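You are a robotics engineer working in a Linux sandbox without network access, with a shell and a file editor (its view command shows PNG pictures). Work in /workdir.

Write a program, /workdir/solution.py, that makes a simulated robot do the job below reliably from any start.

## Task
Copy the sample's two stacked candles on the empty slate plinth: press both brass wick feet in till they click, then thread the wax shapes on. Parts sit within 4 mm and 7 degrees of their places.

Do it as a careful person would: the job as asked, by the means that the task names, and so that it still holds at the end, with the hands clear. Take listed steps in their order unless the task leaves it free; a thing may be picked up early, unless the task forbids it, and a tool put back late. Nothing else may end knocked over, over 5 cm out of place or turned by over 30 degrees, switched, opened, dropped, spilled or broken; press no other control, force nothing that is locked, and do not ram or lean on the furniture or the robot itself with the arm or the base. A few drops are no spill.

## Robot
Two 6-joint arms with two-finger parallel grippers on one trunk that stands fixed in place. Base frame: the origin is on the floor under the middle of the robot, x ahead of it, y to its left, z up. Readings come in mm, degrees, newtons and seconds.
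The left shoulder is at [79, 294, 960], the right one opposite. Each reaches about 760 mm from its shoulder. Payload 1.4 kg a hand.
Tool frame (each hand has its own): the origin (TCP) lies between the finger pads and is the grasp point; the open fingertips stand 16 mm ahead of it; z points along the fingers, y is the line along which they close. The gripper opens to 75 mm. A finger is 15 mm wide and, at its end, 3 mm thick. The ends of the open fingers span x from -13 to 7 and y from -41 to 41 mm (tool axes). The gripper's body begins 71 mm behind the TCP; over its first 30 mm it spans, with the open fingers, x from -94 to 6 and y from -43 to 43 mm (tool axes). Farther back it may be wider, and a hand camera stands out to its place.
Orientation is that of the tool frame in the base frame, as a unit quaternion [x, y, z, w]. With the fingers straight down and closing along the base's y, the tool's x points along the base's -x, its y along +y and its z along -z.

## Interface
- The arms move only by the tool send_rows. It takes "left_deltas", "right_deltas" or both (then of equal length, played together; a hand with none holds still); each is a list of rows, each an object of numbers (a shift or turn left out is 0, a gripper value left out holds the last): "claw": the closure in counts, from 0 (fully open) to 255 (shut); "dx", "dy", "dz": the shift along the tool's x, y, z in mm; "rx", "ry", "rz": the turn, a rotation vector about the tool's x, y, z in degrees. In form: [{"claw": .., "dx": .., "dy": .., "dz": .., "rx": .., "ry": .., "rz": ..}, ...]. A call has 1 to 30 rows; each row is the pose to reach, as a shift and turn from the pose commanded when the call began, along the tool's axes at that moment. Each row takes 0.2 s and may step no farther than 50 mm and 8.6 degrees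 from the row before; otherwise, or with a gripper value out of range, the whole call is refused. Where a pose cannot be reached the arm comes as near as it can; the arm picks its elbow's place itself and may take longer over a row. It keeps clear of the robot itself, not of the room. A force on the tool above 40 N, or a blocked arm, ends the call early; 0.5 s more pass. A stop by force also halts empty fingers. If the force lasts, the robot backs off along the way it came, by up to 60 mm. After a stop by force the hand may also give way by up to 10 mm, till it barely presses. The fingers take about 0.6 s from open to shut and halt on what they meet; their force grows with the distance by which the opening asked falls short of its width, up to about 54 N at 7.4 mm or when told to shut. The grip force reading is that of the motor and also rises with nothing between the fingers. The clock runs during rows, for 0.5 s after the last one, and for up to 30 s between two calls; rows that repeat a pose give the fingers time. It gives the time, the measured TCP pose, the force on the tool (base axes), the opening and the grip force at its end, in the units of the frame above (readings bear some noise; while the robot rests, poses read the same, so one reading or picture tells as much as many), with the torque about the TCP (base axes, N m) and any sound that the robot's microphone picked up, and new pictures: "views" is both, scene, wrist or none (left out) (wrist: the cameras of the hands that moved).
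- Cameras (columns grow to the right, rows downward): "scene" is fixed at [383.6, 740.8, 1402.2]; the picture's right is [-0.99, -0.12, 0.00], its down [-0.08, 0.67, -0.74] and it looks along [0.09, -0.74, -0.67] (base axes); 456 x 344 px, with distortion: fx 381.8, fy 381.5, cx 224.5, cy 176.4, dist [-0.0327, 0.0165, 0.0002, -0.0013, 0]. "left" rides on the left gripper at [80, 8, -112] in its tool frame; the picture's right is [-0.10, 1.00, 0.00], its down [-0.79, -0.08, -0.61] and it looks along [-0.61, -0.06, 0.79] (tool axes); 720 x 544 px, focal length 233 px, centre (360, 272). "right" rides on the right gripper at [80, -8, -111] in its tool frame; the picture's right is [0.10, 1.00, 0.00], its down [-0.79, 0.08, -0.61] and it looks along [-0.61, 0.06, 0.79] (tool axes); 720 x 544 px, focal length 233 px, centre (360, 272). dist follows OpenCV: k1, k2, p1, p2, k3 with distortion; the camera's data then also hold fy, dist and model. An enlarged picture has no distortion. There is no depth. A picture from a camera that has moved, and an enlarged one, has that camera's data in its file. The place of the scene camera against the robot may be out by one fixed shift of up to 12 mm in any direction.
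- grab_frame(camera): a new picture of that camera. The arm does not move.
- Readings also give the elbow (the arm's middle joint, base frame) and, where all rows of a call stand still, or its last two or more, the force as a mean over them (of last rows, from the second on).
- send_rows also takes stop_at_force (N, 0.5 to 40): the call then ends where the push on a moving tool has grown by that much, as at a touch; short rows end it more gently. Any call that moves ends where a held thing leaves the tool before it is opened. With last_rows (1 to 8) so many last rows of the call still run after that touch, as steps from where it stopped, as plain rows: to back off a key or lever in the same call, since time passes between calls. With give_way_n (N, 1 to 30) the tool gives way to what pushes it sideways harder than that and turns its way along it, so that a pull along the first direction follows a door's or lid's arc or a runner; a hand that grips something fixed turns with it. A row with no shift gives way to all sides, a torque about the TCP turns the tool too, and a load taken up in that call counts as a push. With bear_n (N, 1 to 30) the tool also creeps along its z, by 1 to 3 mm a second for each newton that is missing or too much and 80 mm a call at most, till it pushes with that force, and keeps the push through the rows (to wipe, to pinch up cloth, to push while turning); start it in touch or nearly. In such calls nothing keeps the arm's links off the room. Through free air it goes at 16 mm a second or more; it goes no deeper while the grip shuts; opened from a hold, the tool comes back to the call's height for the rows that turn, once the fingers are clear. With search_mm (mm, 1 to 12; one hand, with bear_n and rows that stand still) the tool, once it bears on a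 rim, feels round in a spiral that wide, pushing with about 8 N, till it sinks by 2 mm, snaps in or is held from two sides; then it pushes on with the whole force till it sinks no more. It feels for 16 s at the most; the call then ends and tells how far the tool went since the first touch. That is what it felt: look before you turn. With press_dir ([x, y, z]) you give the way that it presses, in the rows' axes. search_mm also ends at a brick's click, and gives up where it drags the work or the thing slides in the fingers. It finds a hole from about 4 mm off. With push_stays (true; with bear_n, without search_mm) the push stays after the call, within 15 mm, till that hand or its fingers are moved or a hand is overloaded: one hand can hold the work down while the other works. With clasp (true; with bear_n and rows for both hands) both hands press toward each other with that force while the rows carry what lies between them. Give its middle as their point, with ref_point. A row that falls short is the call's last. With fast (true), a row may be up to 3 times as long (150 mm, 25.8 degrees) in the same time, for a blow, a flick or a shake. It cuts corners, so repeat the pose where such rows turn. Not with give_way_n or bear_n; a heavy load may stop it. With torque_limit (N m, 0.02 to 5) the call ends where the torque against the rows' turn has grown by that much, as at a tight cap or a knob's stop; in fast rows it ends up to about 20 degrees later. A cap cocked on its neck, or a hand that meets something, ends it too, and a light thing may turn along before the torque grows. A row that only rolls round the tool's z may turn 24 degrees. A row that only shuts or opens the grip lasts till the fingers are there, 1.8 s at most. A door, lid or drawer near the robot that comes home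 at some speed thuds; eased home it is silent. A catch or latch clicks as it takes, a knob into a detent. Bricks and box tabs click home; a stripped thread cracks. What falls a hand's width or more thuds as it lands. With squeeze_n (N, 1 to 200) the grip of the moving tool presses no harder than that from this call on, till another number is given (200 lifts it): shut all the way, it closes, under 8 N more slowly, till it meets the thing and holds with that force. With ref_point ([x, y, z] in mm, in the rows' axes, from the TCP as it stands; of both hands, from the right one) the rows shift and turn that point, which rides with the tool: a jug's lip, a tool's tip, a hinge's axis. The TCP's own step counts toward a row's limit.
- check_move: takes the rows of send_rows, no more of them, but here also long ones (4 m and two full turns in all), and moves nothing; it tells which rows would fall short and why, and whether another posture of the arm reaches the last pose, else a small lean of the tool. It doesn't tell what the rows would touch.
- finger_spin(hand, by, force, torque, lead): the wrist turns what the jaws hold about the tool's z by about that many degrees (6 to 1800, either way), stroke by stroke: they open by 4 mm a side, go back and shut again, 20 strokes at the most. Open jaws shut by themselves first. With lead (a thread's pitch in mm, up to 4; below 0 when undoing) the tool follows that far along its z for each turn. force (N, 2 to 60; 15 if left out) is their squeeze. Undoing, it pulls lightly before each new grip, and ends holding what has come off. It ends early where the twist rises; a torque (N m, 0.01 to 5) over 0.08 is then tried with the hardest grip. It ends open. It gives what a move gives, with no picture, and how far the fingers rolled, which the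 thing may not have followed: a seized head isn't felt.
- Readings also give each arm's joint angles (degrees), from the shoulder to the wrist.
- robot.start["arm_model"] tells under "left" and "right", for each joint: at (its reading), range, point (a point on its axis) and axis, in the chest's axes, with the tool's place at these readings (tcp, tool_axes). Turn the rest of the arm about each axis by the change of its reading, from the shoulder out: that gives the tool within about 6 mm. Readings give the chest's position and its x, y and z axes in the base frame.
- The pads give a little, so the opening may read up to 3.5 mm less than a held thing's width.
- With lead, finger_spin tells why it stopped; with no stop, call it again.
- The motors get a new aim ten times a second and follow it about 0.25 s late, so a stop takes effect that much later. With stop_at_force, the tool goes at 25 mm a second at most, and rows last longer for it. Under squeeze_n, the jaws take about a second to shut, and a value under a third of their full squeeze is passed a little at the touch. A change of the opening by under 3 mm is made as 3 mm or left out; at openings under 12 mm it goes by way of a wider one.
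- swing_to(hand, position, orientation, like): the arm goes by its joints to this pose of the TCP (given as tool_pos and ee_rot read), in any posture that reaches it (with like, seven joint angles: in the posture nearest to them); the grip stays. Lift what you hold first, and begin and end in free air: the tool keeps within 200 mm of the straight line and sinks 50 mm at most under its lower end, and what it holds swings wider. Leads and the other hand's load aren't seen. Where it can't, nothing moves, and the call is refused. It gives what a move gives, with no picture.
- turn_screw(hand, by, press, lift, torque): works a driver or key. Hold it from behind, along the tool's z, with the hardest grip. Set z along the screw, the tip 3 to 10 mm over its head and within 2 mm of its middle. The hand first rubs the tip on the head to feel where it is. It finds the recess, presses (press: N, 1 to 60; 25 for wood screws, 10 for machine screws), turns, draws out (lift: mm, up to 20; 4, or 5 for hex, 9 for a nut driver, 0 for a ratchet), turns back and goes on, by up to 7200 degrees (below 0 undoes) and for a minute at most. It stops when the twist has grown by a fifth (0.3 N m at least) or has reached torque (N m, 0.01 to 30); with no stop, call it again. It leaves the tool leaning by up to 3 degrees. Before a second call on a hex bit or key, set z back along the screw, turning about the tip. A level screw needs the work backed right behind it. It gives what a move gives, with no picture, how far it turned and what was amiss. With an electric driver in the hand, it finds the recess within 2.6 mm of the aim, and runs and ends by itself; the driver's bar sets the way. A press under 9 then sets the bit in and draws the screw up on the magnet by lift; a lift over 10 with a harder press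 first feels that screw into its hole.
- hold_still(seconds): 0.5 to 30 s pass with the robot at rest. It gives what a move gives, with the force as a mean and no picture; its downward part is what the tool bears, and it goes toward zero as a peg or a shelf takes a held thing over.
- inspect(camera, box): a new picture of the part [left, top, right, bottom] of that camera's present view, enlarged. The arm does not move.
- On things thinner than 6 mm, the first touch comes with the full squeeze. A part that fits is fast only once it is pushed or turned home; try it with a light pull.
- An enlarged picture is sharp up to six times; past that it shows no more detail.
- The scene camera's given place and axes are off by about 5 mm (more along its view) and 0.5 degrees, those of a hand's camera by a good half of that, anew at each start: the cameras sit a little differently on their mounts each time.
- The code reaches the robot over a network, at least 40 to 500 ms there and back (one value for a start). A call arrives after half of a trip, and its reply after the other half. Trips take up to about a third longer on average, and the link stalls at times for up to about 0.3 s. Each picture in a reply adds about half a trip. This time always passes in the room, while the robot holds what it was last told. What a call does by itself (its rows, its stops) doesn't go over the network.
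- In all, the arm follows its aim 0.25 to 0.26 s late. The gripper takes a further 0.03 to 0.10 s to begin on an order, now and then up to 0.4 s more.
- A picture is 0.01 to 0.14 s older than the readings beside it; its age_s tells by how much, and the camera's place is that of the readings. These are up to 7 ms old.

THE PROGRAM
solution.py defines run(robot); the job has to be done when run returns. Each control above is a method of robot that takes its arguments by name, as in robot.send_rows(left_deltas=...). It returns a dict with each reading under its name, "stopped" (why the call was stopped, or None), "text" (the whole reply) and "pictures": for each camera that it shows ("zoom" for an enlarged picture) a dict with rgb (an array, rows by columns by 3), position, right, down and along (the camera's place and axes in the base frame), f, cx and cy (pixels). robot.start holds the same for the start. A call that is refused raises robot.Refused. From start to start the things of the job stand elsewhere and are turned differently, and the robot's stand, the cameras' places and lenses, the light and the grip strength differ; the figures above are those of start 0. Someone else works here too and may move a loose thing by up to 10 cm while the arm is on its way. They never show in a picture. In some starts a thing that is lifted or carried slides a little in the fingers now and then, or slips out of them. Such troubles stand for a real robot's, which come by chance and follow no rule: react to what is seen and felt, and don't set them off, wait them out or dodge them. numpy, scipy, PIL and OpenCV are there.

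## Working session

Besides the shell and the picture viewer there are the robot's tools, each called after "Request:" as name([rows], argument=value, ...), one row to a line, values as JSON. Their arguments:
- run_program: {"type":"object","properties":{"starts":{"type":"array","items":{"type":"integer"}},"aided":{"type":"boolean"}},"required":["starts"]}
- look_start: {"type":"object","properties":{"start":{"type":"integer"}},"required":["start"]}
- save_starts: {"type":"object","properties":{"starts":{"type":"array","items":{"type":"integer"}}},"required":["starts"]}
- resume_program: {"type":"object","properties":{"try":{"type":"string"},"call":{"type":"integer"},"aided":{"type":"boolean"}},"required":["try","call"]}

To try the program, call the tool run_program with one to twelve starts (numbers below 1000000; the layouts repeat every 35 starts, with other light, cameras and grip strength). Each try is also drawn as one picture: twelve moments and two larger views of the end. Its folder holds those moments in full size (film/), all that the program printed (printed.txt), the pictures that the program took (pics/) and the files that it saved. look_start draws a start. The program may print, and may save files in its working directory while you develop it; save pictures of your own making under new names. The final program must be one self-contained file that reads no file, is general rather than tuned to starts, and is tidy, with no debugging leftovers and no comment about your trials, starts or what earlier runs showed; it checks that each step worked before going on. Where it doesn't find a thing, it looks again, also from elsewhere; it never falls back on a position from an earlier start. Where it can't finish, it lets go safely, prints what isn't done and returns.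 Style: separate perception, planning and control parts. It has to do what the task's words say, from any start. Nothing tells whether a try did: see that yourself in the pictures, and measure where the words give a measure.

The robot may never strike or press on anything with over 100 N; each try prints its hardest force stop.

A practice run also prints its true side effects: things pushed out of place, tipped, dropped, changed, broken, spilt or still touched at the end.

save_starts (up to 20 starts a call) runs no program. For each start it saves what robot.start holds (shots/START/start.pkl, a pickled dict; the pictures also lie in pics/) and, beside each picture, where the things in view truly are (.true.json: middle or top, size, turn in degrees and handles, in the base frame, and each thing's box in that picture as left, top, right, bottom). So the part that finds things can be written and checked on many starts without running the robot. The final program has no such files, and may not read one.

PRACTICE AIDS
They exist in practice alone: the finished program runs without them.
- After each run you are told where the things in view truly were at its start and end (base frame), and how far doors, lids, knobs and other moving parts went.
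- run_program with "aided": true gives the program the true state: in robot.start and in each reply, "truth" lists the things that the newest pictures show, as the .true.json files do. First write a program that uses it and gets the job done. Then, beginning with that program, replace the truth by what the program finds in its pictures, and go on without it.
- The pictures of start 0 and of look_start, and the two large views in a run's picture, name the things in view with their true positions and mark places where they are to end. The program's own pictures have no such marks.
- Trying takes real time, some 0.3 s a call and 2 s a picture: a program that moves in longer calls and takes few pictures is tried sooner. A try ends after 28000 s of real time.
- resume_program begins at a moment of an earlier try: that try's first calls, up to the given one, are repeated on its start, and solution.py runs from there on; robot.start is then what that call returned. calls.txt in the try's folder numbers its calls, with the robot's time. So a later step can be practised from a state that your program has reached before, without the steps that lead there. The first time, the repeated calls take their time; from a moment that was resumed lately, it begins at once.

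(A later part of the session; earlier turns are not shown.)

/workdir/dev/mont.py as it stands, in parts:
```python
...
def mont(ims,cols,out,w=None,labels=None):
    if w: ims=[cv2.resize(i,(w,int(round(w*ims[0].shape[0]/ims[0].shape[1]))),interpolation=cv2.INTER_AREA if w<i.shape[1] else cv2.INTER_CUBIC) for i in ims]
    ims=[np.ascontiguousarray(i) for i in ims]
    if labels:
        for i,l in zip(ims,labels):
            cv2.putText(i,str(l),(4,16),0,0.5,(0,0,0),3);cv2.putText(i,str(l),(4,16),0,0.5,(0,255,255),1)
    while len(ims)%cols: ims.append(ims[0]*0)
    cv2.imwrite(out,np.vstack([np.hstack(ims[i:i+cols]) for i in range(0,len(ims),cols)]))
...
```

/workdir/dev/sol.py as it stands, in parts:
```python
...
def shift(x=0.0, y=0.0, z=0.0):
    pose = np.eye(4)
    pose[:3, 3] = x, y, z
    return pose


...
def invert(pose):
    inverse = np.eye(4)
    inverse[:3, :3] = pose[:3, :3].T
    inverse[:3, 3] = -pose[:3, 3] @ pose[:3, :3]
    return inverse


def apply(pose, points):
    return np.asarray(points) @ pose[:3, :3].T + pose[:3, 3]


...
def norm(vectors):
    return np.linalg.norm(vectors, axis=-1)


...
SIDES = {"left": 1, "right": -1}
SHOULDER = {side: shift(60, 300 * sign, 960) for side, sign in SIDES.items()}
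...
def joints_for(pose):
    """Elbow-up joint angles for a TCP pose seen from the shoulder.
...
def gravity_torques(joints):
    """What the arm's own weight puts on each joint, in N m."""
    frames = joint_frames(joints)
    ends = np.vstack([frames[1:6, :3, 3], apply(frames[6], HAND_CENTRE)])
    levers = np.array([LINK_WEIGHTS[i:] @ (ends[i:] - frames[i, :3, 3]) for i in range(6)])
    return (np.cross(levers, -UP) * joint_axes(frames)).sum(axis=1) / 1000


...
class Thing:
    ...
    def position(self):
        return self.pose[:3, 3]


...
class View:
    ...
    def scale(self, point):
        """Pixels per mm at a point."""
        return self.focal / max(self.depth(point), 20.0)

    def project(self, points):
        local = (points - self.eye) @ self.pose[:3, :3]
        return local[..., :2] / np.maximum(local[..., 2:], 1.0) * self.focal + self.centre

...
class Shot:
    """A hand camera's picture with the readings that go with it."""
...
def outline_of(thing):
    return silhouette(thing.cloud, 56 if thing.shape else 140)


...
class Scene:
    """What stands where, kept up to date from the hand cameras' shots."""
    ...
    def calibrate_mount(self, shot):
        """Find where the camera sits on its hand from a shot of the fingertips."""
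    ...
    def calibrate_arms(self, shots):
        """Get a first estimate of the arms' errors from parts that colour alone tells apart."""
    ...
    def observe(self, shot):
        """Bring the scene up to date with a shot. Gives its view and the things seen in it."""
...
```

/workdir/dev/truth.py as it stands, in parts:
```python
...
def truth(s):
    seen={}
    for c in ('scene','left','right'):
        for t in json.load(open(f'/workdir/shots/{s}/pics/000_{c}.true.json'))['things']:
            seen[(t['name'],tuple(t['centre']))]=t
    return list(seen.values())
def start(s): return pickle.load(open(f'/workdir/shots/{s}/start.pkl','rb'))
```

```bash
cd /workdir && cat src/c_vision.py
```

```text
# ======================================================================================
# Perception: measuring in one picture
# ======================================================================================


def wood_colour(rgb):
    """The table top's colour in a picture, or None if too little of it shows."""
    pixels = rgb[::4, ::4].astype(np.float32)
    hue, saturation, value = cv2.split(cv2.cvtColor(pixels / 255, cv2.COLOR_RGB2HSV))
    wood = (hue > 18) & (hue < 55) & (saturation > 0.2) & (saturation < 0.6) & (value > 0.3)
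    return np.median(pixels[wood], axis=0) if wood.mean() > 0.15 else None


class View:
    """A colour-balanced picture with its lens and its camera's pose."""

    def __init__(self, picture, wood, pose):
        self.image = picture["rgb"].astype(np.float32) * (WOOD / wood)
        self.focal = picture["f"]
        self.centre = np.array([picture["cx"], picture["cy"]]) - 0.5
        self.pose = pose
        self.hand = self.blank()  # the pixels that the camera's own hand covers

    @property
    def eye(self):
        return self.pose[:3, 3]

    @cached_property
    def hsv(self):
        return cv2.cvtColor(cv2.GaussianBlur(self.image, (0, 0), 0.9), cv2.COLOR_RGB2HSV)

    def blank(self):
        return np.zeros(self.image.shape[:2], np.uint8)

    def depth(self, points):
        return (points - self.eye) @ self.pose[:3, Z]

    def scale(self, point):
        """Pixels per mm at a point."""
        return self.focal / max(self.depth(point), 20.0)

    def project(self, points):
        local = (points - self.eye) @ self.pose[:3, :3]
        return local[..., :2] / np.maximum(local[..., 2:], 1.0) * self.focal + self.centre

    def on_level(self, pixel, height):
        """Where the ray through a pixel comes down to a height, or None."""
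        ray = self.pose[:3, :3] @ np.r_[(pixel - self.centre) / self.focal, 1]
        return self.eye + ray * (height - self.eye[Z]) / ray[Z] if ray[Z] < -0.1 else None

    def slopes(self, points, normals):
        """Pixels that points move along their normals, per mm that they move in space."""
        local = (points - self.eye) @ self.pose[:3, :3]
        depth = np.maximum(local[:, 2:], 1.0)
        inward = (normals * local[:, :2]).sum(axis=1, keepdims=True) / depth
        return np.hstack([normals, -inward]) * self.focal / depth @ self.pose[:3, :3].T

    def sample(self, pixels, layer=None, method=cv2.INTER_LINEAR):
        layer = self.image if layer is None else layer
        grid = np.clip(pixels, -9, 9999).astype(np.float32).reshape(len(pixels), -1, 2)
        values = cv2.remap(layer, grid, None, method, borderMode=cv2.BORDER_REPLICATE)
        return values.reshape(pixels.shape[:-1] + layer.shape[2:])

    def shows(self, pixels, covered=None):
        """Which pixels lie in the picture and are not covered."""
        covered = self.hand if covered is None else covered
        inside = ((pixels > 3) & (pixels < np.array(covered.shape[::-1]) - 4)).all(axis=-1)
        return inside & (self.sample(pixels, covered, cv2.INTER_NEAREST) == 0)

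    def coloured(self, colour, pixels=None):
        """Which of the pixels, or of the whole picture, have a named colour."""
        hsv = self.hsv if pixels is None else self.sample(pixels, self.hsv, cv2.INTER_NEAREST)
        (first, last), (dull, vivid), (dark, light) = COLOURS[colour]
        hue, saturation, value = np.moveaxis(hsv, -1, 0)
        return (((hue - first) % 360 <= last - first) & (saturation >= dull)
                & (saturation <= vivid) & (value >= dark) & (value <= light))

    def paint(self, mask, points, margin=2):
        """Add the silhouette of a convex cloud to a mask."""
        if self.depth(points).max() > 10:
            pixels = np.clip(self.project(points), -20000, 20000)
            hull = cv2.convexHull(np.round(pixels).astype(np.int32))
            cv2.fillConvexPoly(mask, hull, 1)
            if margin:
                cv2.polylines(mask, [hull], True, 1, 2 * margin)
        return mask


@dataclass
class Fit:
    """An outline fitted to a picture."""

    pose: np.ndarray
    points: np.ndarray  # on the outline, in the thing's own frame
    pixels: np.ndarray  # the edges found for them
    normals: np.ndarray
    seen: float  # the share of the outline that is in view
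    support: float  # the share of that which lies on an edge
    scatter: float  # how far the edges lie from the outline, in pixels


def silhouette(cloud, count):
    """The outline of a convex cloud, as a function of the view and the cloud's pose."""

    def outline(view, pose):
        pixels = view.project(apply(pose, cloud))
        first = cv2.convexHull(pixels.astype(np.float32), returnPoints=False)[:, 0]
        second = np.roll(first, -1)
        rays = unit(apply(pose, cloud[first]) - view.eye)
        ends = np.r_[0, np.cumsum(norm(np.roll(rays, -1, axis=0) - rays))]
        along = np.interp((np.arange(count) + 0.5) / count * ends[-1], ends, range(len(ends)))
        first, second = first[along.astype(int)], second[along.astype(int)]
        points = cloud[first] + (cloud[second] - cloud[first]) * (along % 1)[:, None]
        return points, unit(pixels[second] - pixels[first])[:, ::-1] * (1, -1)

    return outline


def wireframe(edges, count):
    """The outline made of given straight edges, with count points on each."""
    shares = ((np.arange(count) + 0.5) / count)[:, None, None]
    points = (edges[:, 0] * (1 - shares) + edges[:, 1] * shares).reshape(-1, 3)
    ahead = points + 0.1 * np.tile(unit(edges[:, 1] - edges[:, 0]), (count, 1))

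    def outline(view, pose):
        along = view.project(apply(pose, ahead)) - view.project(apply(pose, points))
        return points, unit(along)[:, ::-1] * (1, -1)

    return outline


def edge_profiles(view, pixels, normals, reach, colour):
    """Offsets along the normals, the contrast at each, and its merit as a colour's border."""
    offsets = np.arange(-math.ceil(reach) - 4, math.ceil(reach) + 4.1, 0.5)
    grid = pixels[:, None] + normals[:, None] * offsets[:, None]
    across = (normals[:, ::-1] * (1, -1))[:, None]
    values = np.mean([view.sample(grid + k * across) for k in (-1.2, 0, 1.2)], axis=0)
    change = 2 * gaussian_filter1d(values, 1.5, axis=1, order=1)
    grey = change.mean(axis=2, keepdims=True)
    contrast = np.hypot(grey[..., 0], 1.5 * norm(change - grey))
    merit = contrast**2 / (contrast**2 + 0.02**2)
    if colour:
        inside = view.coloured(colour, grid).astype(float)
        merit *= 0.6 + 0.2 * np.roll(inside, 5, axis=1) - 0.4 * np.roll(inside, -5, axis=1)
    return offsets, contrast, merit


def nearest_edges(profiles, expected, reach):
    """For each profile, the offset of the best edge near the expected one, if there is any."""
    offsets, contrast, merit = profiles
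    before, middle, after = contrast[:, :-2], contrast[:, 1:-1], contrast[:, 2:]
    distance = (offsets[1:-1] - np.reshape(expected, (-1, 1))) / reach
    peaks = (middle >= before) & (middle > after) & (middle > 0.01) & (abs(distance) < 1.3)
    score = peaks * merit[:, 1:-1] * np.exp(-distance**2)
    best = np.arange(len(score)), score.argmax(axis=1)
    curve = np.minimum(before[best] - 2 * middle[best] + after[best], -1e-9)
    return offsets[best[1] + 1] + 0.25 * (before[best] - after[best]) / curve, score[best] > 0


def best_slide(profiles, normals, visible, reach, swell):
    """The offsets by which an outline, slid and swollen as a whole, meets most edges."""
    offsets, _, merit = profiles
    steps = np.linspace(-reach, reach, 15)
    slides = lattice(steps, steps, np.linspace(-swell, swell, 5))
    moves = slides[:, :2] @ normals.T + slides[:, 2:]
    columns = np.clip(np.round(2 * (moves - offsets[0])).astype(int), 0, len(offsets) - 1)
    merit = maximum_filter1d(merit, 1 + 2 * round(reach / 7), axis=1) * visible[:, None]
    totals = merit[np.arange(len(normals)), columns].sum(axis=1)
    return moves[np.argmax(totals * (1 - 0.05 * (norm(slides) / reach)**2))]


def fit_outline(view, outline, guess, spread, colour=None, covered=None, search=4.0):
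    """Fit a pose, which may differ from guess by about spread, to the picture's edges.

    Edges are sought up to search mm from the guess. Gives None if too little shows.
    """
    if view.depth(guess[:3, 3]) < 30:
        return None
    scale = view.scale(guess[:3, 3])
    reach, tolerance = max(search * scale, 2.5), max(0.35 * scale, 0.7)
    step, pose = np.zeros(6), guess
    for width in (reach, reach / 3, 0, 0):
        points, normals = outline(view, pose)
        placed = apply(pose, points)
        pixels = view.project(placed)
        visible = view.shows(pixels, covered) & (view.depth(placed) > 20)
        if visible.sum() < 12:
            return None
        profiles = edge_profiles(view, pixels, normals, 1.3 * width + 2 * tolerance, colour)
        expected = best_slide(profiles, normals, visible, width, width / 4) if width else 0.0
        offsets, found = nearest_edges(profiles, expected, 2 * tolerance + width / 7)
        found &= visible
        offsets = np.where(found, offsets, 0.0)
        slopes = view.slopes(placed, normals)
        jacobian = np.hstack([slopes, np.radians(np.cross(placed - pose[:3, 3], slopes))])
        stiffness, errors = 1 / np.maximum(spread, 1e-3)**2, offsets - expected
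        for _ in range(4):
            weights = found * 4 / (tolerance**2 + 2 * errors**2)
            change = np.linalg.solve(jacobian.T * weights @ jacobian + np.diag(stiffness),
                                     jacobian.T * weights @ offsets - stiffness * step)
            errors = offsets - jacobian @ change
        step = step + change
        pose = nudged(guess, step)
    good = found & (abs(errors) < 1.3 * tolerance)
    scatter = np.minimum(np.where(found, abs(errors), np.inf), 2 * tolerance)[visible].mean()
    return Fit(pose, points[good], (pixels + normals * offsets[:, None])[good], normals[good],
               visible.mean(), good.sum() / visible.sum(), scatter)


def both_fingers(points, opening):
    """Points of one finger, y counted from its pad, put on each of the two fingers."""
    points = points + (0, opening / 2, 0)
    return points, points * (1, -1, 1)


def paint_hand(view, tool, opening):
    """Mark the pixels that the camera's own gripper covers."""
    tip = np.vstack([lattice((7, -7), (-0.5, 4), (14,)), lattice((7, -30), (-0.5, 8), (-12,))])
    root = np.vstack([tip[4:], lattice((7, -90), (-0.5,), (-68,)), [(7, 34, -56), (7, 34, -70)]])
    body = lattice((7, -60), (-55, 55), (-61, -130))
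    for cloud in (*both_fingers(tip, opening), *both_fingers(root, opening), body):
        view.paint(view.hand, apply(tool, cloud))


def fit_fingertips(view, tool, opening):
    """Fit the tool's position to the fingertips in its own camera's picture."""
    outline = wireframe(np.vstack(both_fingers(FINGERTIP_EDGES, opening)), 8)
    fits = [fit_outline(view, outline, shift(*(view.pose[:3, Z] * depth)) @ tool,
                        np.array([6, 6, 6, 0, 0, 0]), search=8) for depth in (-6, 0, 6)]
    return min(filter(None, fits), key=lambda fit: fit.scatter, default=None)


def colour_share(view, cloud, colour, covered):
    """The share of a cloud's uncovered silhouette that has a colour."""
    points = cloud[::max(len(cloud) // 50, 1) | 1]
    middle = cloud.mean(axis=0)
    pixels = view.project(np.vstack([middle + k * (points - middle) for k in (0.4, 0.6, 0.8)]))
    visible = view.shows(pixels, covered)
    return (view.coloured(colour, pixels) & visible).sum() / max(visible.sum(), 1)


def colour_spots(view, colour, covered):
    """Places on the table where the picture shows a part-sized patch of a colour."""
    mask = (view.coloured(colour) & (covered == 0)).astype(np.uint8)
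    mask = cv2.morphologyEx(mask, cv2.MORPH_OPEN, np.ones((3, 3)))
    mask = cv2.morphologyEx(mask, cv2.MORPH_CLOSE, np.ones((5, 5)))
    _, _, stats, centres = cv2.connectedComponentsWithStats(mask)
    for area, centre in zip(stats[1:, cv2.CC_STAT_AREA], centres[1:]):
        spot = view.on_level(centre, TABLE + 10)
        if spot is not None and area > 50 and 250 < area / view.scale(spot)**2 < 6000:
            yield spot[:2]
```

```bash
cd /workdir && cat src/d_filter.py src/e_scene.py
```

```text
# ======================================================================================
# Perception: the arms' errors and the places of things, estimated together
# ======================================================================================

# An arm's errors: joint zeros, joint sag per N m, its stand, its camera's mount, and a
# slack that changes from pose to pose. Each row gives the usual values, then their spread.
ZEROS, SAG, STAND, MOUNT, SLACK = (slice(i, i + 6) for i in range(0, 30, 6))
USUAL_ERRORS, ERROR_SPREAD = np.hstack([
    [(0, 0, 0, 0, 0, 0), (1, 1, 1, 2.5, 2.5, 3)],
    [(0, 0.04, 0.08, 0.2, 0.45, 0), (0.001, 0.04, 0.08, 0.15, 0.2, 0.001)],
    [(0, 0, 0, 0, 0, 0), (7, 7, 10, 0.5, 1, 0.001)],
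    [(0, 0, 0, 0, 0, 0), (3, 3, 3, 0.3, 0.3, 0.3)],
    [(0, 0, 0, 0, 0, 0), (0.7, 0.7, 0.5, 0.08, 0.08, 0.08)],
])
SLACK_TRAVEL = 100.0  # the hand's travel over which its slack is forgotten
UNKNOWN_PLACE = (40, 40, 20)


@dataclass
class Shot:
    """A hand camera's picture with the readings that go with it."""

    side: str
    joints: np.ndarray
    opening: float
    picture: dict


class Estimate:
    """A Kalman filter over each arm's errors and each thing's x, y and heading."""

    def __init__(self, mounts):
        self.mounts = mounts
        self.slots, self.mean, self.covariance = {}, np.zeros(0), np.zeros((0, 0))
        self.last_eye = {side: np.zeros(3) for side in mounts}
        for side in mounts:
            self.reset(side, USUAL_ERRORS, ERROR_SPREAD)

    def __getitem__(self, key):
        return self.mean[self.slots[key]]

    def reset(self, key, values, spread, part=slice(None)):
        """Replace all that is known of some values."""
        if key not in self.slots:
            self.slots[key] = len(self.mean) + np.arange(len(values))
            self.mean = np.pad(self.mean, (0, len(values)))
            self.covariance = np.pad(self.covariance, (0, len(values)))
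        slots = self.slots[key][part]
        self.mean[slots] = values
        self.covariance[slots, :] = self.covariance[:, slots] = 0
        self.covariance[slots, slots] = np.square(spread)

    def loosen(self, key, spread):
        """Allow for a change of some values."""
        self.covariance[self.slots[key], self.slots[key]] += np.square(spread)

    def place(self, thing, pose, spread=UNKNOWN_PLACE):
        heading = math.degrees(math.atan2(pose[Y, X], pose[X, X]))
        self.reset(thing, (*pose[:2, 3], heading), spread)
        thing.pose, thing.state = self.pose_of(thing), "standing"

    def pose_of(self, thing):
        x, y, heading = self[thing]
        return shift(x, y, TABLE) @ turn(Z, heading)

    def tool_pose(self, side, joints, errors=None):
        """Where the TCP truly is when the joints read so."""
        errors = self[side] if errors is None else errors
        true_joints = joints + errors[ZEROS] + errors[SAG] * gravity_torques(joints)
        stand = nudged(SHOULDER[side], errors[STAND])
        return nudged(stand @ joint_frames(true_joints)[-1], errors[SLACK])

    def joints_at(self, side, pose):
        """What the joints read when the TCP truly is at a pose."""
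        errors = self[side]
        stand = nudged(SHOULDER[side], errors[STAND])
        joints = joints_for(invert(stand) @ nudged(pose, -errors[SLACK])) - errors[ZEROS]
        return joints - errors[SAG] * gravity_torques(joints)

    def camera_pose(self, side, tool, errors=None):
        errors = self[side] if errors is None else errors
        return tool @ nudged(np.eye(4), errors[MOUNT]) @ self.mounts[side]

    def shot_pose(self, shot, errors=None):
        return self.camera_pose(shot.side, self.tool_pose(shot.side, shot.joints, errors), errors)

    def begin(self, shot):
        """Forget as much of the arm's slack as its travel since the last shot calls for."""
        eye = self.shot_pose(shot)[:3, 3]
        travel = norm(eye - self.last_eye[shot.side])
        self.last_eye[shot.side] = eye
        kept = math.exp(-math.sqrt((travel + 0.02) / SLACK_TRAVEL))
        slots = self.slots[shot.side][SLACK]
        self.mean[slots] *= kept
        self.covariance[slots, :] *= kept
        self.covariance[:, slots] *= kept
        self.covariance[slots, slots] += (1 - kept**2) * ERROR_SPREAD[SLACK]**2

    def update(self, shot, view, fits):
        """Take in the fitted outlines of one shot. A thing that does not agree has moved."""
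        prior, suspects = self.mean, set(fits)
        while fits:
            information = np.linalg.inv(self.covariance)
            self.mean = prior
            for _ in range(3):
                rows = self._linearise(shot, view, fits)
                jacobian, errors = (np.concatenate(part) for part in zip(*rows.values()))
                total = information + jacobian.T @ jacobian
                change = np.linalg.solve(
                    total, jacobian.T @ errors + information @ (prior - self.mean))
                self.mean = self.mean + change
            strain = {thing: self._strain(*rows[thing], change, information, prior, thing)
                      for thing in suspects}
            worst = max(strain, key=strain.get, default=None)
            if worst is None or strain[worst] < 40:
                self.covariance = np.linalg.inv(total)
                break
            suspects.remove(worst)
            self.loosen(worst, (5, 5, 3))
        view.pose = self.shot_pose(shot)

    def _strain(self, jacobian, errors, change, information, prior, thing):
        """How hard a thing's outline pulls against the rest, as a chi square."""
        slots = self.slots[thing]
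        own = jacobian[:, slots]
        pull = own.T @ (errors - jacobian @ change)
        give = np.linalg.inv(own.T @ own + 0.01 * np.eye(3))
        return pull @ (give + np.linalg.inv(information[np.ix_(slots, slots)])) @ pull

    def _linearise(self, shot, view, fits):
        """For each thing, the whitened Jacobian and errors of its edge points."""
        view.pose, arm_errors = self.shot_pose(shot), self[shot.side]
        camera_steps = np.array([step_between(view.pose, self.shot_pose(shot, arm_errors + e))
                                 for e in 0.01 * np.eye(len(arm_errors))]).T / 0.01
        rows = {}
        for thing, fit in fits.items():
            pose = self.pose_of(thing)
            points = apply(pose, fit.points)
            slopes, scale = view.slopes(points, fit.normals), view.scale(pose[:3, 3])
            jacobian = np.zeros((len(points), len(self.mean)))
            by_camera = -np.hstack([slopes, np.radians(np.cross(points - view.eye, slopes))])
            jacobian[:, self.slots[shot.side]] = by_camera @ camera_steps
            jacobian[:, self.slots[thing][:2]] = slopes[:, :2]
            if thing.shape is None:
                spin = np.radians(np.cross(points - pose[:3, 3], slopes)[:, Z])
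                jacobian[:, self.slots[thing][2]] = spin
            errors = ((fit.pixels - view.project(points)) * fit.normals).sum(axis=1)
            # Light and blur bias a whole outline alike: by a shift, a swell and a stretch.
            u, v = fit.normals.T
            bias = np.c_[u, v, 1.5 * np.ones_like(u), u * u - v * v, 2 * u * v]
            bias *= 0.15 + 0.1 * scale
            root = np.linalg.cholesky(0.4**2 * np.eye(len(points)) + bias @ bias.T)
            rows[thing] = [solve_triangular(root, part, lower=True) for part in (jacobian, errors)]
        return rows


# ======================================================================================
# Perception: the scene
# ======================================================================================

CELL = 5.0
GRID = np.stack(np.meshgrid(np.arange(120, 1000, CELL), np.arange(-800, 800, CELL), [TABLE],
                            indexing="ij"), axis=-1)[:, :, 0]
ON_TABLE = np.array([8, 8, 1.0, 0.3, 0.3, 0])  # how a standing part may differ from a guess
PLINTH_ON_TABLE = np.array([8, 8, 1.5, 0.4, 0.4, 4])
UNCALIBRATED = np.array([30, 30, 30, 4, 4, 0])
PLAIN_COLOURS = ("teal", "green", "pink", "purple", "blue", "orange")


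def outline_of(thing):
    return silhouette(thing.cloud, 56 if thing.shape else 140)


def look_alikes(colour):
    """The shapes that come in a colour, or in one that is hard to tell from it."""
    if colour in ("yellow", "brass"):
        return [DISC, FOOT]
    return [shape for other, shape in WAX_SHAPES if other == colour]


def recognise(view, colour, spot, covered, spread):
    """The shape that stands at a patch of colour and its fit, or None twice."""
    fits = [(fit_outline(view, silhouette(shape.cloud, 56), shift(*spot, TABLE), spread,
                         colour, covered, search=8), shape) for shape in look_alikes(colour)]
    if not all(fit for fit, _ in fits):
        return None, None
    (best, shape), *rivals = sorted(fits, key=lambda pair: pair[0].scatter)
    sure = (best.seen > 0.7 and best.support > 0.72
            and all(best.scatter < 0.75 * rival.scatter for rival, _ in rivals)
            and colour_share(view, apply(best.pose, shape.cloud), colour, covered) > 0.4)
    return (shape, best) if sure else (None, None)


def stands_free(view, shape, pose):
    """Whether bare wood shows nearly all round a part."""
    middle = shape.cloud.mean(axis=0)
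    halo, _ = silhouette(middle + 1.45 * (shape.cloud - middle), 40)(view, pose)
    return view.coloured("wood", view.project(apply(pose, halo))).mean() > 0.85


def find_plinths(view, covered):
    """Fits of the plinths that show outside the covered pixels."""
    foot, top = (view.project(GRID + UP * height) for height in (2, PLINTH_SIZE[Z]))
    known = view.shows(foot, covered) & view.shows(top, covered) & (view.depth(GRID) > 30)
    slate = view.coloured("slate", foot) & view.coloured("slate", top)
    wood = view.coloured("wood", foot) | view.coloured("wood", top)
    evidence = (slate.astype(np.float32) - wood) * known
    cells = lattice(range(-26, 27), range(-26, 27), (0,)).reshape(53, 53, 3) * CELL
    headings, scores = range(0, 180, 4), []
    for heading in headings:
        beyond = (abs(apply(turn(Z, -heading), cells)) - PLINTH_SIZE / 2)[..., :2].max(axis=2)
        inner, rim = beyond < 0, (beyond > 2) & (beyond < 16)
        scores.append(cv2.filter2D(evidence, -1, inner / inner.sum() - rim / rim.sum()))
    scores = np.array(scores)
    while scores.max() > 0.9:
        index, *cell = np.unravel_index(scores.argmax(), scores.shape)
        guess = shift(*GRID[tuple(cell)]) @ turn(Z, headings[index])
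        scores[:, norm(GRID - guess[:3, 3]) < 100] = 0
        fit = fit_outline(view, silhouette(PLINTH_CLOUD, 140), guess, PLINTH_ON_TABLE,
                          "slate", covered, search=8)
        if fit and fit.seen > 0.75 and fit.support > 0.6:
            yield fit


def bears_candles(view, pose):
    """Whether wax shows over a plinth's sockets; None if they are out of sight."""
    pixels = view.project(apply(pose, lattice(SOCKETS, (-12, 0, 12), (22, 26, 30))))
    if not view.shows(pixels).all():
        return None
    bare = view.coloured("slate", pixels).mean()
    return None if 0.2 < bare < 0.7 else bare <= 0.2


def plate_evidence(view, pose, covered):
    """Above zero if a plinth's name plate is on its -y side, below if on the other."""
    facing = np.sign(apply(invert(pose), view.eye)[Y])
    side, heights = (facing * PLINTH_SIZE[Y] / 2,), (7, 10, 13)
    middle = view.project(apply(pose, lattice(range(-30, 31, 5), side, heights)))
    ends = view.project(apply(pose, lattice((-70, -55, 55, 70), side, heights)))
    clear = view.shows(np.vstack([middle, ends]), covered).mean() > 0.9
    outside = abs(apply(invert(pose), view.eye)[Y]) - PLINTH_SIZE[Y] / 2
    width = 12 * view.scale(pose[:3, 3]) * outside / norm(view.eye - pose[:3, 3])
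    if not clear or width < 3 or view.coloured("slate", ends).mean() < 0.7:
        return 0.0
    return facing * np.clip(4 * (view.coloured("slate", middle).mean() - 0.6), -1, 1)


class Scene:
    """What stands where, kept up to date from the hand cameras' shots."""

    def __init__(self, mounts):
        self.estimate = Estimate(mounts)
        self.wax = [Thing(f"{colour} {shape.name}", colour, shape) for colour, shape in WAX_SHAPES]
        self.wicks = [Thing("footed wick", "brass", FOOT) for _ in SOCKETS]
        self.plinth, self.sample = Thing("empty plinth", "slate"), Thing("sample", "slate")
        self.things = [self.sample, self.plinth, *self.wax, *self.wicks]
        self.wood = {side: 230 * WOOD for side in mounts}
        self.bare = np.zeros(GRID.shape[:2], bool)  # where the table top has been seen

    def known(self, *states):
        return [t for t in self.things if t.pose is not None and t.state in states]

    def view(self, shot):
        """The shot as a view from where its camera is thought to be."""
        wood = wood_colour(shot.picture["rgb"]) if shot.picture["f"] < 400 else None
        if wood is not None:
            self.wood[shot.side] = wood
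        view = View(shot.picture, self.wood[shot.side], self.estimate.shot_pose(shot))
        paint_hand(view, self.estimate.tool_pose(shot.side, shot.joints), shot.opening)
        return view

    def cover(self, view, thing=None):
        """The pixels in which something may hide a thing, or that anything known fills."""
        clouds = [apply(other.pose, other.cloud)
                  for other in self.known("standing", "held", "mounted") if other is not thing]
        if self.sample.pose is not None:
            column = DISC.cloud[::4] * (1.03, 1.03, WICK_HEIGHT / DISC.height)
            clouds += [apply(self.sample.pose @ shift(x, 0, SOCKET_FLOOR), column) for x in SOCKETS]
        far = norm((apply(thing.pose, thing.cloud) - view.eye)[:, :2]).max() if thing else np.inf
        mask = view.hand.copy()
        for cloud in clouds:
            if norm((cloud - view.eye)[:, :2]).min() < far:
                view.paint(mask, cloud)
        return mask

    def calibrate_mount(self, shot):
        """Find where the camera sits on its hand from a shot of the fingertips."""
        tool = self.estimate.tool_pose(shot.side, shot.joints)
        view = self.view(shot)
        view.hand = view.blank()
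        fit = fit_fingertips(view, tool, shot.opening)
        if not fit or fit.support < 0.85:
            return False
        offset = self.estimate[shot.side][MOUNT][:3] - (invert(tool) @ fit.pose)[:3, 3]
        self.estimate.reset(shot.side, offset, 0.05, slice(MOUNT.start, MOUNT.start + 3))
        return True

    def calibrate_arms(self, shots):
        """Get a first estimate of the arms' errors from parts that colour alone tells apart."""
        for shot in shots:
            self.estimate.begin(shot)
            view, fits = self.view(shot), {}
            for part in (part for part in self.wax if part.colour in PLAIN_COLOURS):
                for spot in colour_spots(view, part.colour, view.hand):
                    shape, fit = recognise(view, part.colour, spot, view.hand, UNCALIBRATED)
                    if shape and stands_free(view, shape, fit.pose):
                        fits[part] = fit
                        if part.pose is None or norm(spot - part.position[:2]) > 100:
                            self.estimate.place(part, fit.pose)
            self._update(shot, view, fits)

    def observe(self, shot):
        """Bring the scene up to date with a shot. Gives its view and the things seen in it."""
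        self.estimate.begin(shot)
        view, fits = self.view(shot), {}
        for thing in self.known("standing"):
            self._track(view, thing, fits)
        self._find_plinths(view, fits)
        self._find_parts(view, fits)
        self._update(shot, view, fits)
        pixels = view.project(GRID)
        steep = norm(GRID - view.eye) < 2.5 * (view.eye[Z] - TABLE)
        self.bare |= steep & (view.depth(GRID) > 30) & view.shows(pixels) & view.coloured(
            "wood", pixels)
        return view, fits

    def _update(self, shot, view, fits):
        self.estimate.update(shot, view, fits)
        for thing in self.known("standing"):
            thing.pose = self.estimate.pose_of(thing)

    def _track(self, view, thing, fits):
        """Look for a thing where it was; it is missing if that place shows well without it."""
        placed = apply(thing.pose, thing.cloud)
        if not view.shows(view.project(placed)).any():
            return
        covered = self.cover(view, thing)
        spread = ON_TABLE if thing.shape else PLINTH_ON_TABLE
        fit = fit_outline(view, outline_of(thing), thing.pose, spread, thing.colour, covered)
        if not fit:
            return
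        share = colour_share(view, apply(fit.pose, thing.cloud), thing.colour, covered)
        if fit.support > 0.68 and share > 0.15 and fit.seen > (0.5 if thing.shape else 0.25):
            fits[thing] = fit
        elif fit.seen > 0.6 and (fit.support < 0.45 or share < 0.05):
            thing.state = "missing"

    def _find_plinths(self, view, fits):
        wanted = {self.plinth, self.sample} - set(self.known("standing"))
        for fit in find_plinths(view, self.cover(view)) if wanted else ():
            thing = {True: self.sample, False: self.plinth}.get(bears_candles(view, fit.pose))
            if thing in wanted:
                if thing.pose is not None and thing.pose[:3, X] @ fit.pose[:3, X] < 0:
                    fit.pose, fit.points = fit.pose @ turn(Z, 180), fit.points * (-1, -1, 1)
                self.estimate.place(thing, fit.pose)
                fits[thing] = fit

    def _find_parts(self, view, fits):
        """Look for loose parts in the patches of colour that nothing known accounts for."""
        covered = self.cover(view)
        wanted = [part for part in self.wax if part not in fits]
        wanted += [wick for wick in self.wicks if wick not in self.known("standing")]
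        for part in (part for part in wanted if part.state in ("standing", "missing")):
            for spot in colour_spots(view, part.colour, covered):
                shape, fit = recognise(view, part.colour, spot, covered, ON_TABLE)
                if shape is part.shape:
                    self.estimate.place(part, fit.pose)
                    view.paint(covered, apply(part.pose, part.cloud))
                    fits[part] = fit
                    break
```

```bash
cd /workdir && cat dev/t1.py dev/old_base.py dev/build.sh dev/truth.py; ls runs
```

```text
import pickle,sys,time
from sol import *
from truth import truth,start
np.set_printoptions(precision=2,suppress=True,linewidth=200)
def pose(p,R): T=shift(*p);T[:3,:3]=R;return T
def cam(p):
    return pose(p['position'],Rotation.from_matrix(np.c_[p['right'],p['down'],p['along']]).as_matrix())
for s in (32,0,8):
    d=start(s);mounts={k:invert(pose(np.add(d['arm_model'][k]['tcp'],d['chest position']),Rotation.from_matrix(np.array(d['arm_model'][k]['tool_axes']).T).as_matrix()))@cam(d['pictures'][k]) for k in SIDES}
    log=[e for e in pickle.load(open(f'../runs/005_start{s}/log.pkl','rb')) if 'side' in e and 'pic' in e]
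    shots=[Shot(e['side'],joints_for(invert(SHOULDER[e['side']])@cam(e['pic'])@invert(mounts[e['side']])),75,e['pic']) for e in log]
    sc=Scene(mounts);t=time.time()
    for k in (0,22):
        for sh in shots[k:k+5]:
            if sc.calibrate_mount(sh): print(sc.estimate[sh.side][MOUNT][:3],end='')
        print()
    sc.calibrate_arms(shots[:6]+shots[22:28]);print(time.time()-t)
    for sh in shots[:6]+shots[22:28]+shots[6:14]+shots[28:36]:
        p=sc.estimate.shot_pose(sh);v,f=sc.observe(sh)
        if s==32: print(len(f),step_between(p,v.pose),[x.name for x in sc.things if x.state!='standing' or x.pose is None])
    print(time.time()-t);T=truth(s)
    for x in sc.things:
        if x.pose is None: print(x.name,'NOT FOUND');continue
        b=min(T,key=lambda t:norm(np.array(t['centre'][:2])-x.position[:2]));print(x.name,'' if x.name==b['name'].replace(' wax','') else b['name'],x.state[0],x.position[:2]-b['centre'][:2],end='; ')
    print()
import numpy as np
from scipy.spatial.transform import Rotation as Rot
BASE={'left':np.array([60,300,960.]),'right':np.array([60,-300,960.])}
L0,L1,L2,L3,BEND=20.,264.,252.24,74.0,13.76
WT=np.array([44.0,0,166.32])
LIM=np.array([[-148,173],[-88,118],[2,175],[-88,88],[2,178],[-118,118.]])
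def rz(a): return Rot.from_euler('z',a,degrees=True).as_matrix()
def ry(a): return Rot.from_euler('y',a,degrees=True).as_matrix()
def rx(a): return Rot.from_euler('x',a,degrees=True).as_matrix()
def fk(side,q):
    s=-1 if side=='left' else 1
    R=rz(s*q[0]); p=BASE[side]+R@[L0,0,0]
    p=p+R@ry(q[1])@[0,0,L1]+R@ry(q[1]+q[2]-BEND)@[0,0,L2]
    R=R@ry(q[1]+q[2]+q[3]); p=p+R@[0,0,L3]
    R=R@rx(s*(q[4]-90))@rz(s*q[5])
    return p+R@WT,R
def ik(side,p,R):
    s=-1 if side=='left' else 1
    w=p-R@WT-BASE[side]; a=np.degrees(np.arctan2(w[1],w[0]))
    M=rz(-a)@R
    pitch=np.degrees(np.arctan2(M[0,2],M[2,2]))%360; yaw=-np.degrees(np.arcsin(M[1,2])); roll=np.degrees(np.arctan2(M[1,0],M[1,1]))
    r=np.hypot(w[0],w[1])-L0-L3*np.sin(np.radians(pitch)); h=w[2]-L3*np.cos(np.radians(pitch))
    c=(r*r+h*h-L1*L1-L2*L2)/(2*L1*L2)
    if abs(c)>1: return None
    e=np.arccos(c); sh=np.degrees(np.arctan2(r,h)-np.arctan2(L2*np.sin(e),L1+L2*np.cos(e))); e=np.degrees(e)+BEND
    return np.array([s*a,sh,e,pitch-sh-e,90+s*yaw,s*roll])
def att(az,tilt): return rz(az)@ry(180-tilt)
def ok(q,m=4,el=35): return q is not None and (q>LIM[:,0]+m).all() and (q<LIM[:,1]-m).all() and q[2]>el
import pickle
class A:
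    def __init__(s,robot,side,log):
        s.r=robot;s.side=side;s.log=log;d=robot.start
        s.p=np.array(d[side+'_tool_pos']);s.R=Rot.from_quat(d[side+'_ee_rot']).as_matrix()
    def send(s,poses,tag='',**k):
        for i in range(0,len(poses),30):
            rows=[]
            for p,R in poses[i:i+30]:
                d=s.R.T@(p-s.p);w=Rot.from_matrix(s.R.T@R).as_rotvec(degrees=True)
                rows.append(dict(zip(('dx','dy','dz','rx','ry','rz'),map(float,np.r_[d,w]))))
            r=s.r.send_rows(**{s.side+'_deltas':rows},**k); s.p,s.R=p,R
            r.pop('truth',None)
            s.log.append(dict(side=s.side,p=p,R=R,r=r,tag=tag))
            if r['stopped']: print(r['text'])
        return r
    def go(s,p,R,**k):
        q0=ik(s.side,s.p,s.R);q1=ik(s.side,p,R)
        n=2
        while 1:
            P=[fk(s.side,q0+(q1-q0)*(1-np.cos(np.pi*i/n))/2) for i in range(n+1)]
            if all(np.linalg.norm(a[0]-b[0])<42 and np.degrees(Rot.from_matrix(a[1].T@b[1]).magnitude())<8 for a,b in zip(P,P[1:])): break
            n+=1
        P=[(np.r_[a[:2],max(a[2],950)],b) for a,b in P]
        return s.send(P[1:]+[(p,R)]*2,**k)
#!/bin/bash
# usage: build.sh extra files appended
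cd /workdir; cat src/[a-z]_*.py > solution.py; for f in "$@"; do cat dev/$f >> solution.py; done; cp solution.py dev/sol.py; python3 -m py_compile solution.py
import json,pickle,glob,numpy as np
def truth(s):
    seen={}
    for c in ('scene','left','right'):
        for t in json.load(open(f'/workdir/shots/{s}/pics/000_{c}.true.json'))['things']:
            seen[(t['name'],tuple(t['centre']))]=t
    return list(seen.values())
def start(s): return pickle.load(open(f'/workdir/shots/{s}/start.pkl','rb'))
002_start1
004_start32
005_start0
005_start32
005_start8
006_start32
```

```bash
cd /workdir/dev && ./build.sh && cat > t2.py <<'EOF'
import pickle,sys,time
from sol import *
import sol
from truth import truth,start
from mont import mont
np.set_printoptions(precision=2,suppress=True,linewidth=200)
def pose(p,R): T=shift(*p);T[:3,:3]=R;return T
def cam(p):
    return pose(p['position'],Rotation.from_matrix(np.c_[p['right'],p['down'],p['along']]).as_matrix())
ims=[];labs=[]
for s in (32,0,8):
    d=start(s);mounts={k:invert(pose(np.add(d['arm_model'][k]['tcp'],d['chest position']),Rotation.from_matrix(np.array(d['arm_model'][k]['tool_axes']).T).as_matrix()))@cam(d['pictures'][k]) for k in SIDES}
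    log=[e for e in pickle.load(open(f'../runs/005_start{s}/log.pkl','rb')) if 'side' in e and 'pic' in e]
    shots=[Shot(e['side'],joints_for(invert(SHOULDER[e['side']])@cam(e['pic'])@invert(mounts[e['side']])),75,e['pic']) for e in log]
    sc=Scene(mounts);t=time.time()
    for k in (0,22):
        for sh in shots[k:k+5]: sc.calibrate_mount(sh)
    sc.calibrate_arms(shots[:6]+shots[22:28])
    for i,sh in enumerate(shots[:6]+shots[22:28]+shots[6:14]+shots[28:36]):
        before={x:(x.state,None if x.pose is None else x.pose.copy()) for x in sc.things}
        v,f=sc.observe(sh)
        for x in sc.things:
            st,p=before[x]
            if p is not None and (st!=x.state or norm(p[:3,3]-x.position)>6):
                print(s,i,x.name,st,x.state,p[:2,3],x.position[:2])
                c=v.project(p[:3,3]+[0,0,10]); r=int(v.scale(p[:3,3])*55)
                M=np.array([[160/r,0,160-c[0]*160/r],[0,160/r,160-c[1]*160/r]])
                im=cv2.warpAffine((np.clip(v.image,0,1)*255).astype(np.uint8),M,(320,320),flags=cv2.INTER_CUBIC)
                for P,col in ((p,(0,255,0)),(x.pose,(255,0,0))):
                    pts,_=outline_of(x)(v,P)
                    for q in v.project(apply(P,pts)): cv2.circle(im,tuple(np.round(M@np.r_[q,1]).astype(int)),1,col,-1)
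                ims.append(im);labs.append(f'{s} {i} {x.name} {x.state}')
mont(ims,4,'a.png',320,labs)
EOF
python3 t2.py; cat mont.py
```

```text
32 22 cream rosette standing missing [376.98 219.4 ] [376.98 219.4 ]
0 7 cream saucer standing standing [483.04 237.35] [487.03 245.26]
0 10 cream saucer standing standing [486.92 245.19] [484.   237.51]
0 23 cream saucer standing standing [483.   237.96] [489.32 255.34]
import sys,cv2,numpy as np
def mont(ims,cols,out,w=None,labels=None):
    if w: ims=[cv2.resize(i,(w,int(round(w*ims[0].shape[0]/ims[0].shape[1]))),interpolation=cv2.INTER_AREA if w<i.shape[1] else cv2.INTER_CUBIC) for i in ims]
    ims=[np.ascontiguousarray(i) for i in ims]
    if labels:
        for i,l in zip(ims,labels):
            cv2.putText(i,str(l),(4,16),0,0.5,(0,0,0),3);cv2.putText(i,str(l),(4,16),0,0.5,(0,255,255),1)
    while len(ims)%cols: ims.append(ims[0]*0)
    cv2.imwrite(out,np.vstack([np.hstack(ims[i:i+cols]) for i in range(0,len(ims),cols)]))
if __name__=='__main__':
    fs=sys.argv[4:]
    mont([cv2.imread(f) for f in fs],int(sys.argv[2]),sys.argv[1],int(sys.argv[3]),[f.split('/')[-1][:-4] for f in fs])
```

View /workdir/dev/a.png

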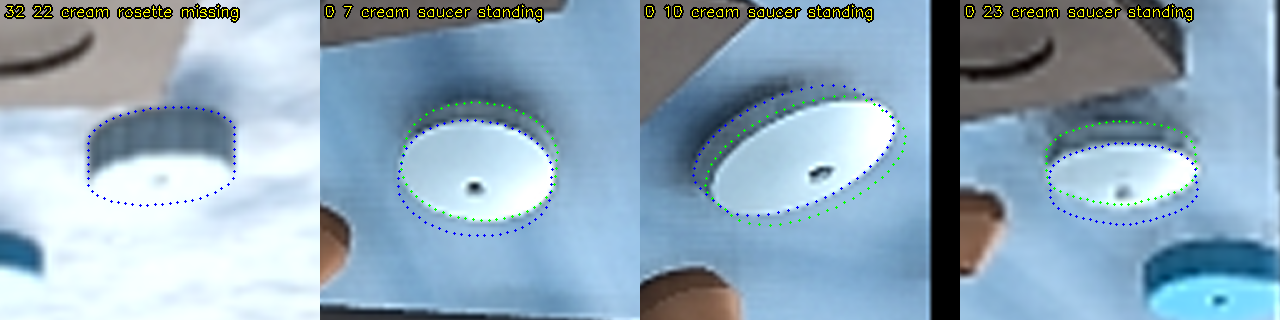

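```bash
cd /workdir/dev && python3 - <<'EOF'
import pickle,numpy as np
from sol import *
from truth import *
np.set_printoptions(precision=2,suppress=True,linewidth=200)
log=pickle.load(open('../runs/005_start0/log.pkl','rb'))
e=[e for e in log if 'r' in e][3]
print({k:v for k,v in e['r'].items() if k not in('pictures','text')})
p=[e for e in log if 'pic' in e][0]['pic'];print({k:v for k,v in p.items() if k!='rgb'})
def pose(p,R): T=shift(*p);T[:3,:3]=R;return T
for s in (0,8,32):
  log=pickle.load(open(f'../runs/005_start{s}/log.pkl','rb'))
  for side in SIDES:
    prev=None;E=[];D=[];G=[]
    for e in log:
        if 'r' in e and e.get('side')==side and 'p' in e:
            qa=joints_for(invert(SHOULDER[side])@pose(e['p'],e['R']));qm=joints_for(invert(SHOULDER[side])@pose(e['r'][side+'_tool_pos'],Rotation.from_quat(e['r'][side+'_ee_rot']).as_matrix()))
            if prev is not None: E.append(qm-qa);D.append(qa-prev);G.append(gravity_torques(qa))
            prev=qa
    E,D,G=map(np.array,(E,D,G));out=[]
    for j in range(6):
        m=abs(D[:,j])>1.5;A=np.c_[np.ones(m.sum()),np.sign(D[m,j])];c=np.linalg.lstsq(A,E[m,j],rcond=None)[0];out.append((*c,(E[m,j]-A@c).std()))
    print(s,side,len(E),*np.array(out).T)
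for t in truth(0): print(t['name'],t['centre'],t.get('turn',t.get('yaw')))
EOF
```

```text
{'stopped': None, 't': 16.6, 'left_tool_pos': [498.3, 335.4, 992.7], 'left_ee_rot': [0.318, 0.902, -0.099, 0.273], 'left_ft_force': [-0.8, 0.8, -0.7], 'left_mean force': [-0.12, -0.25, -0.59], 'left_moment': [0.0, -0.05, 0.01], 'left_gripper_width': 74.9, 'left_gripper_force': 0.1, 'left_joint angles': [-10.2, 22.3, 0.0, 77.1, 57.1, 65.0, -43.7], 'left_elbow': [177.9, 321.1, 1204.0], 'right_tool_pos': [229.8, -539.6, 1009.0], 'right_ee_rot': [0.419, 0.904, -0.037, 0.078], 'right_ft_force': [-0.8, -0.1, -0.9], 'right_mean force': [0.01, 0.05, -0.07], 'right_moment': [0.03, -0.02, -0.02], 'right_gripper_width': 74.9, 'right_gripper_force': 0.1, 'right_joint angles': [-54.4, 5.5, 0.0, 91.3, 73.3, 89.3, -4.6], 'right_elbow': [86.0, -337.0, 1222.9], "left joints allow a turn about the tool's z of": [70.0, -170.0], 'chest position': [0.0, -0.0, 960.0], 'chest axes': [[1.0, 0.0, 0.0], [0.0, 1.0, 0.0], [0.0, 0.0, 1.0]]}
{'position': array([ 383.6,  740.8, 1402.2]), 'right': array([-0.99, -0.12,  0.  ]), 'down': array([-0.08,  0.67, -0.74]), 'along': array([ 0.09, -0.74, -0.67]), 'f': 381.8, 'cx': 224.5, 'cy': 176.4, 'fy': 381.5, 'dist': array([-0.03,  0.02,  0.  , -0.  ,  0.  ]), 'model': 'radial', 'age_s': 0.082}
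0 left 63 [-0.03  0.03  0.02 -0.04 -0.08  0.04] [-0.11 -0.17 -0.07 -0.15 -0.15 -0.21] [0.09 0.16 0.2  0.19 0.17 0.15]
0 right 64 [-0.02 -0.01  0.01  0.03  0.01 -0.01] [-0.11 -0.19 -0.1  -0.09 -0.19 -0.14] [0.12 0.18 0.26 0.18 0.14 0.18]
8 left 63 [ 0.03  0.01  0.06 -0.09 -0.02  0.07] [-0.14 -0.31 -0.15 -0.12 -0.14 -0.19] [0.13 0.19 0.34 0.25 0.15 0.19]
8 right 64 [-0.08 -0.04  0.14 -0.02 -0.09 -0.03] [-0.1  -0.22 -0.16 -0.08 -0.17 -0.09] [0.12 0.17 0.29 0.25 0.15 0.16]
32 left 63 [-0.08 -0.02  0.1  -0.04 -0.06 -0.04] [-0.1  -0.24 -0.15 -0.06 -0.19 -0.21] [0.09 0.23 0.34 0.25 0.12 0.1 ]
32 right 64 [ 0.05 -0.19  0.2  -0.07  0.1   0.04] [-0.05 -0.28 -0.19 -0.13 -0.12 -0.07] [0.09 0.15 0.24 0.24 0.16 0.17]
empty slate plinth [480.0, 70.0, 750.0] -90.0
red wax disc [510.0, -368.0, 748.0] -58.0
cream wax rosette [375.0, 274.0, 749.0] -124.0
green wax saucer [348.0, -302.0, 751.0] 148.0
yellow wax disc [494.0, 371.0, 748.0] 165.0
pink wax rosette [354.0, -57.0, 749.0] -65.0
blue wax cone [557.0, 274.0, 753.0] 159.0
teal wax disc [375.0, 75.0, 748.0] 88.0
orange wax ball [541.0, -153.0, 755.0] -56.0
purple wax rosette [588.0, -78.0, 749.0] -62.0
cream wax saucer [481.0, 240.0, 751.0] -34.0
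red wax ball [470.0, -203.0, 755.0] 51.0
footed wick [673.0, 313.0, 811.0] 148.0
footed wick [673.0, -1.0, 811.0] -89.0
```

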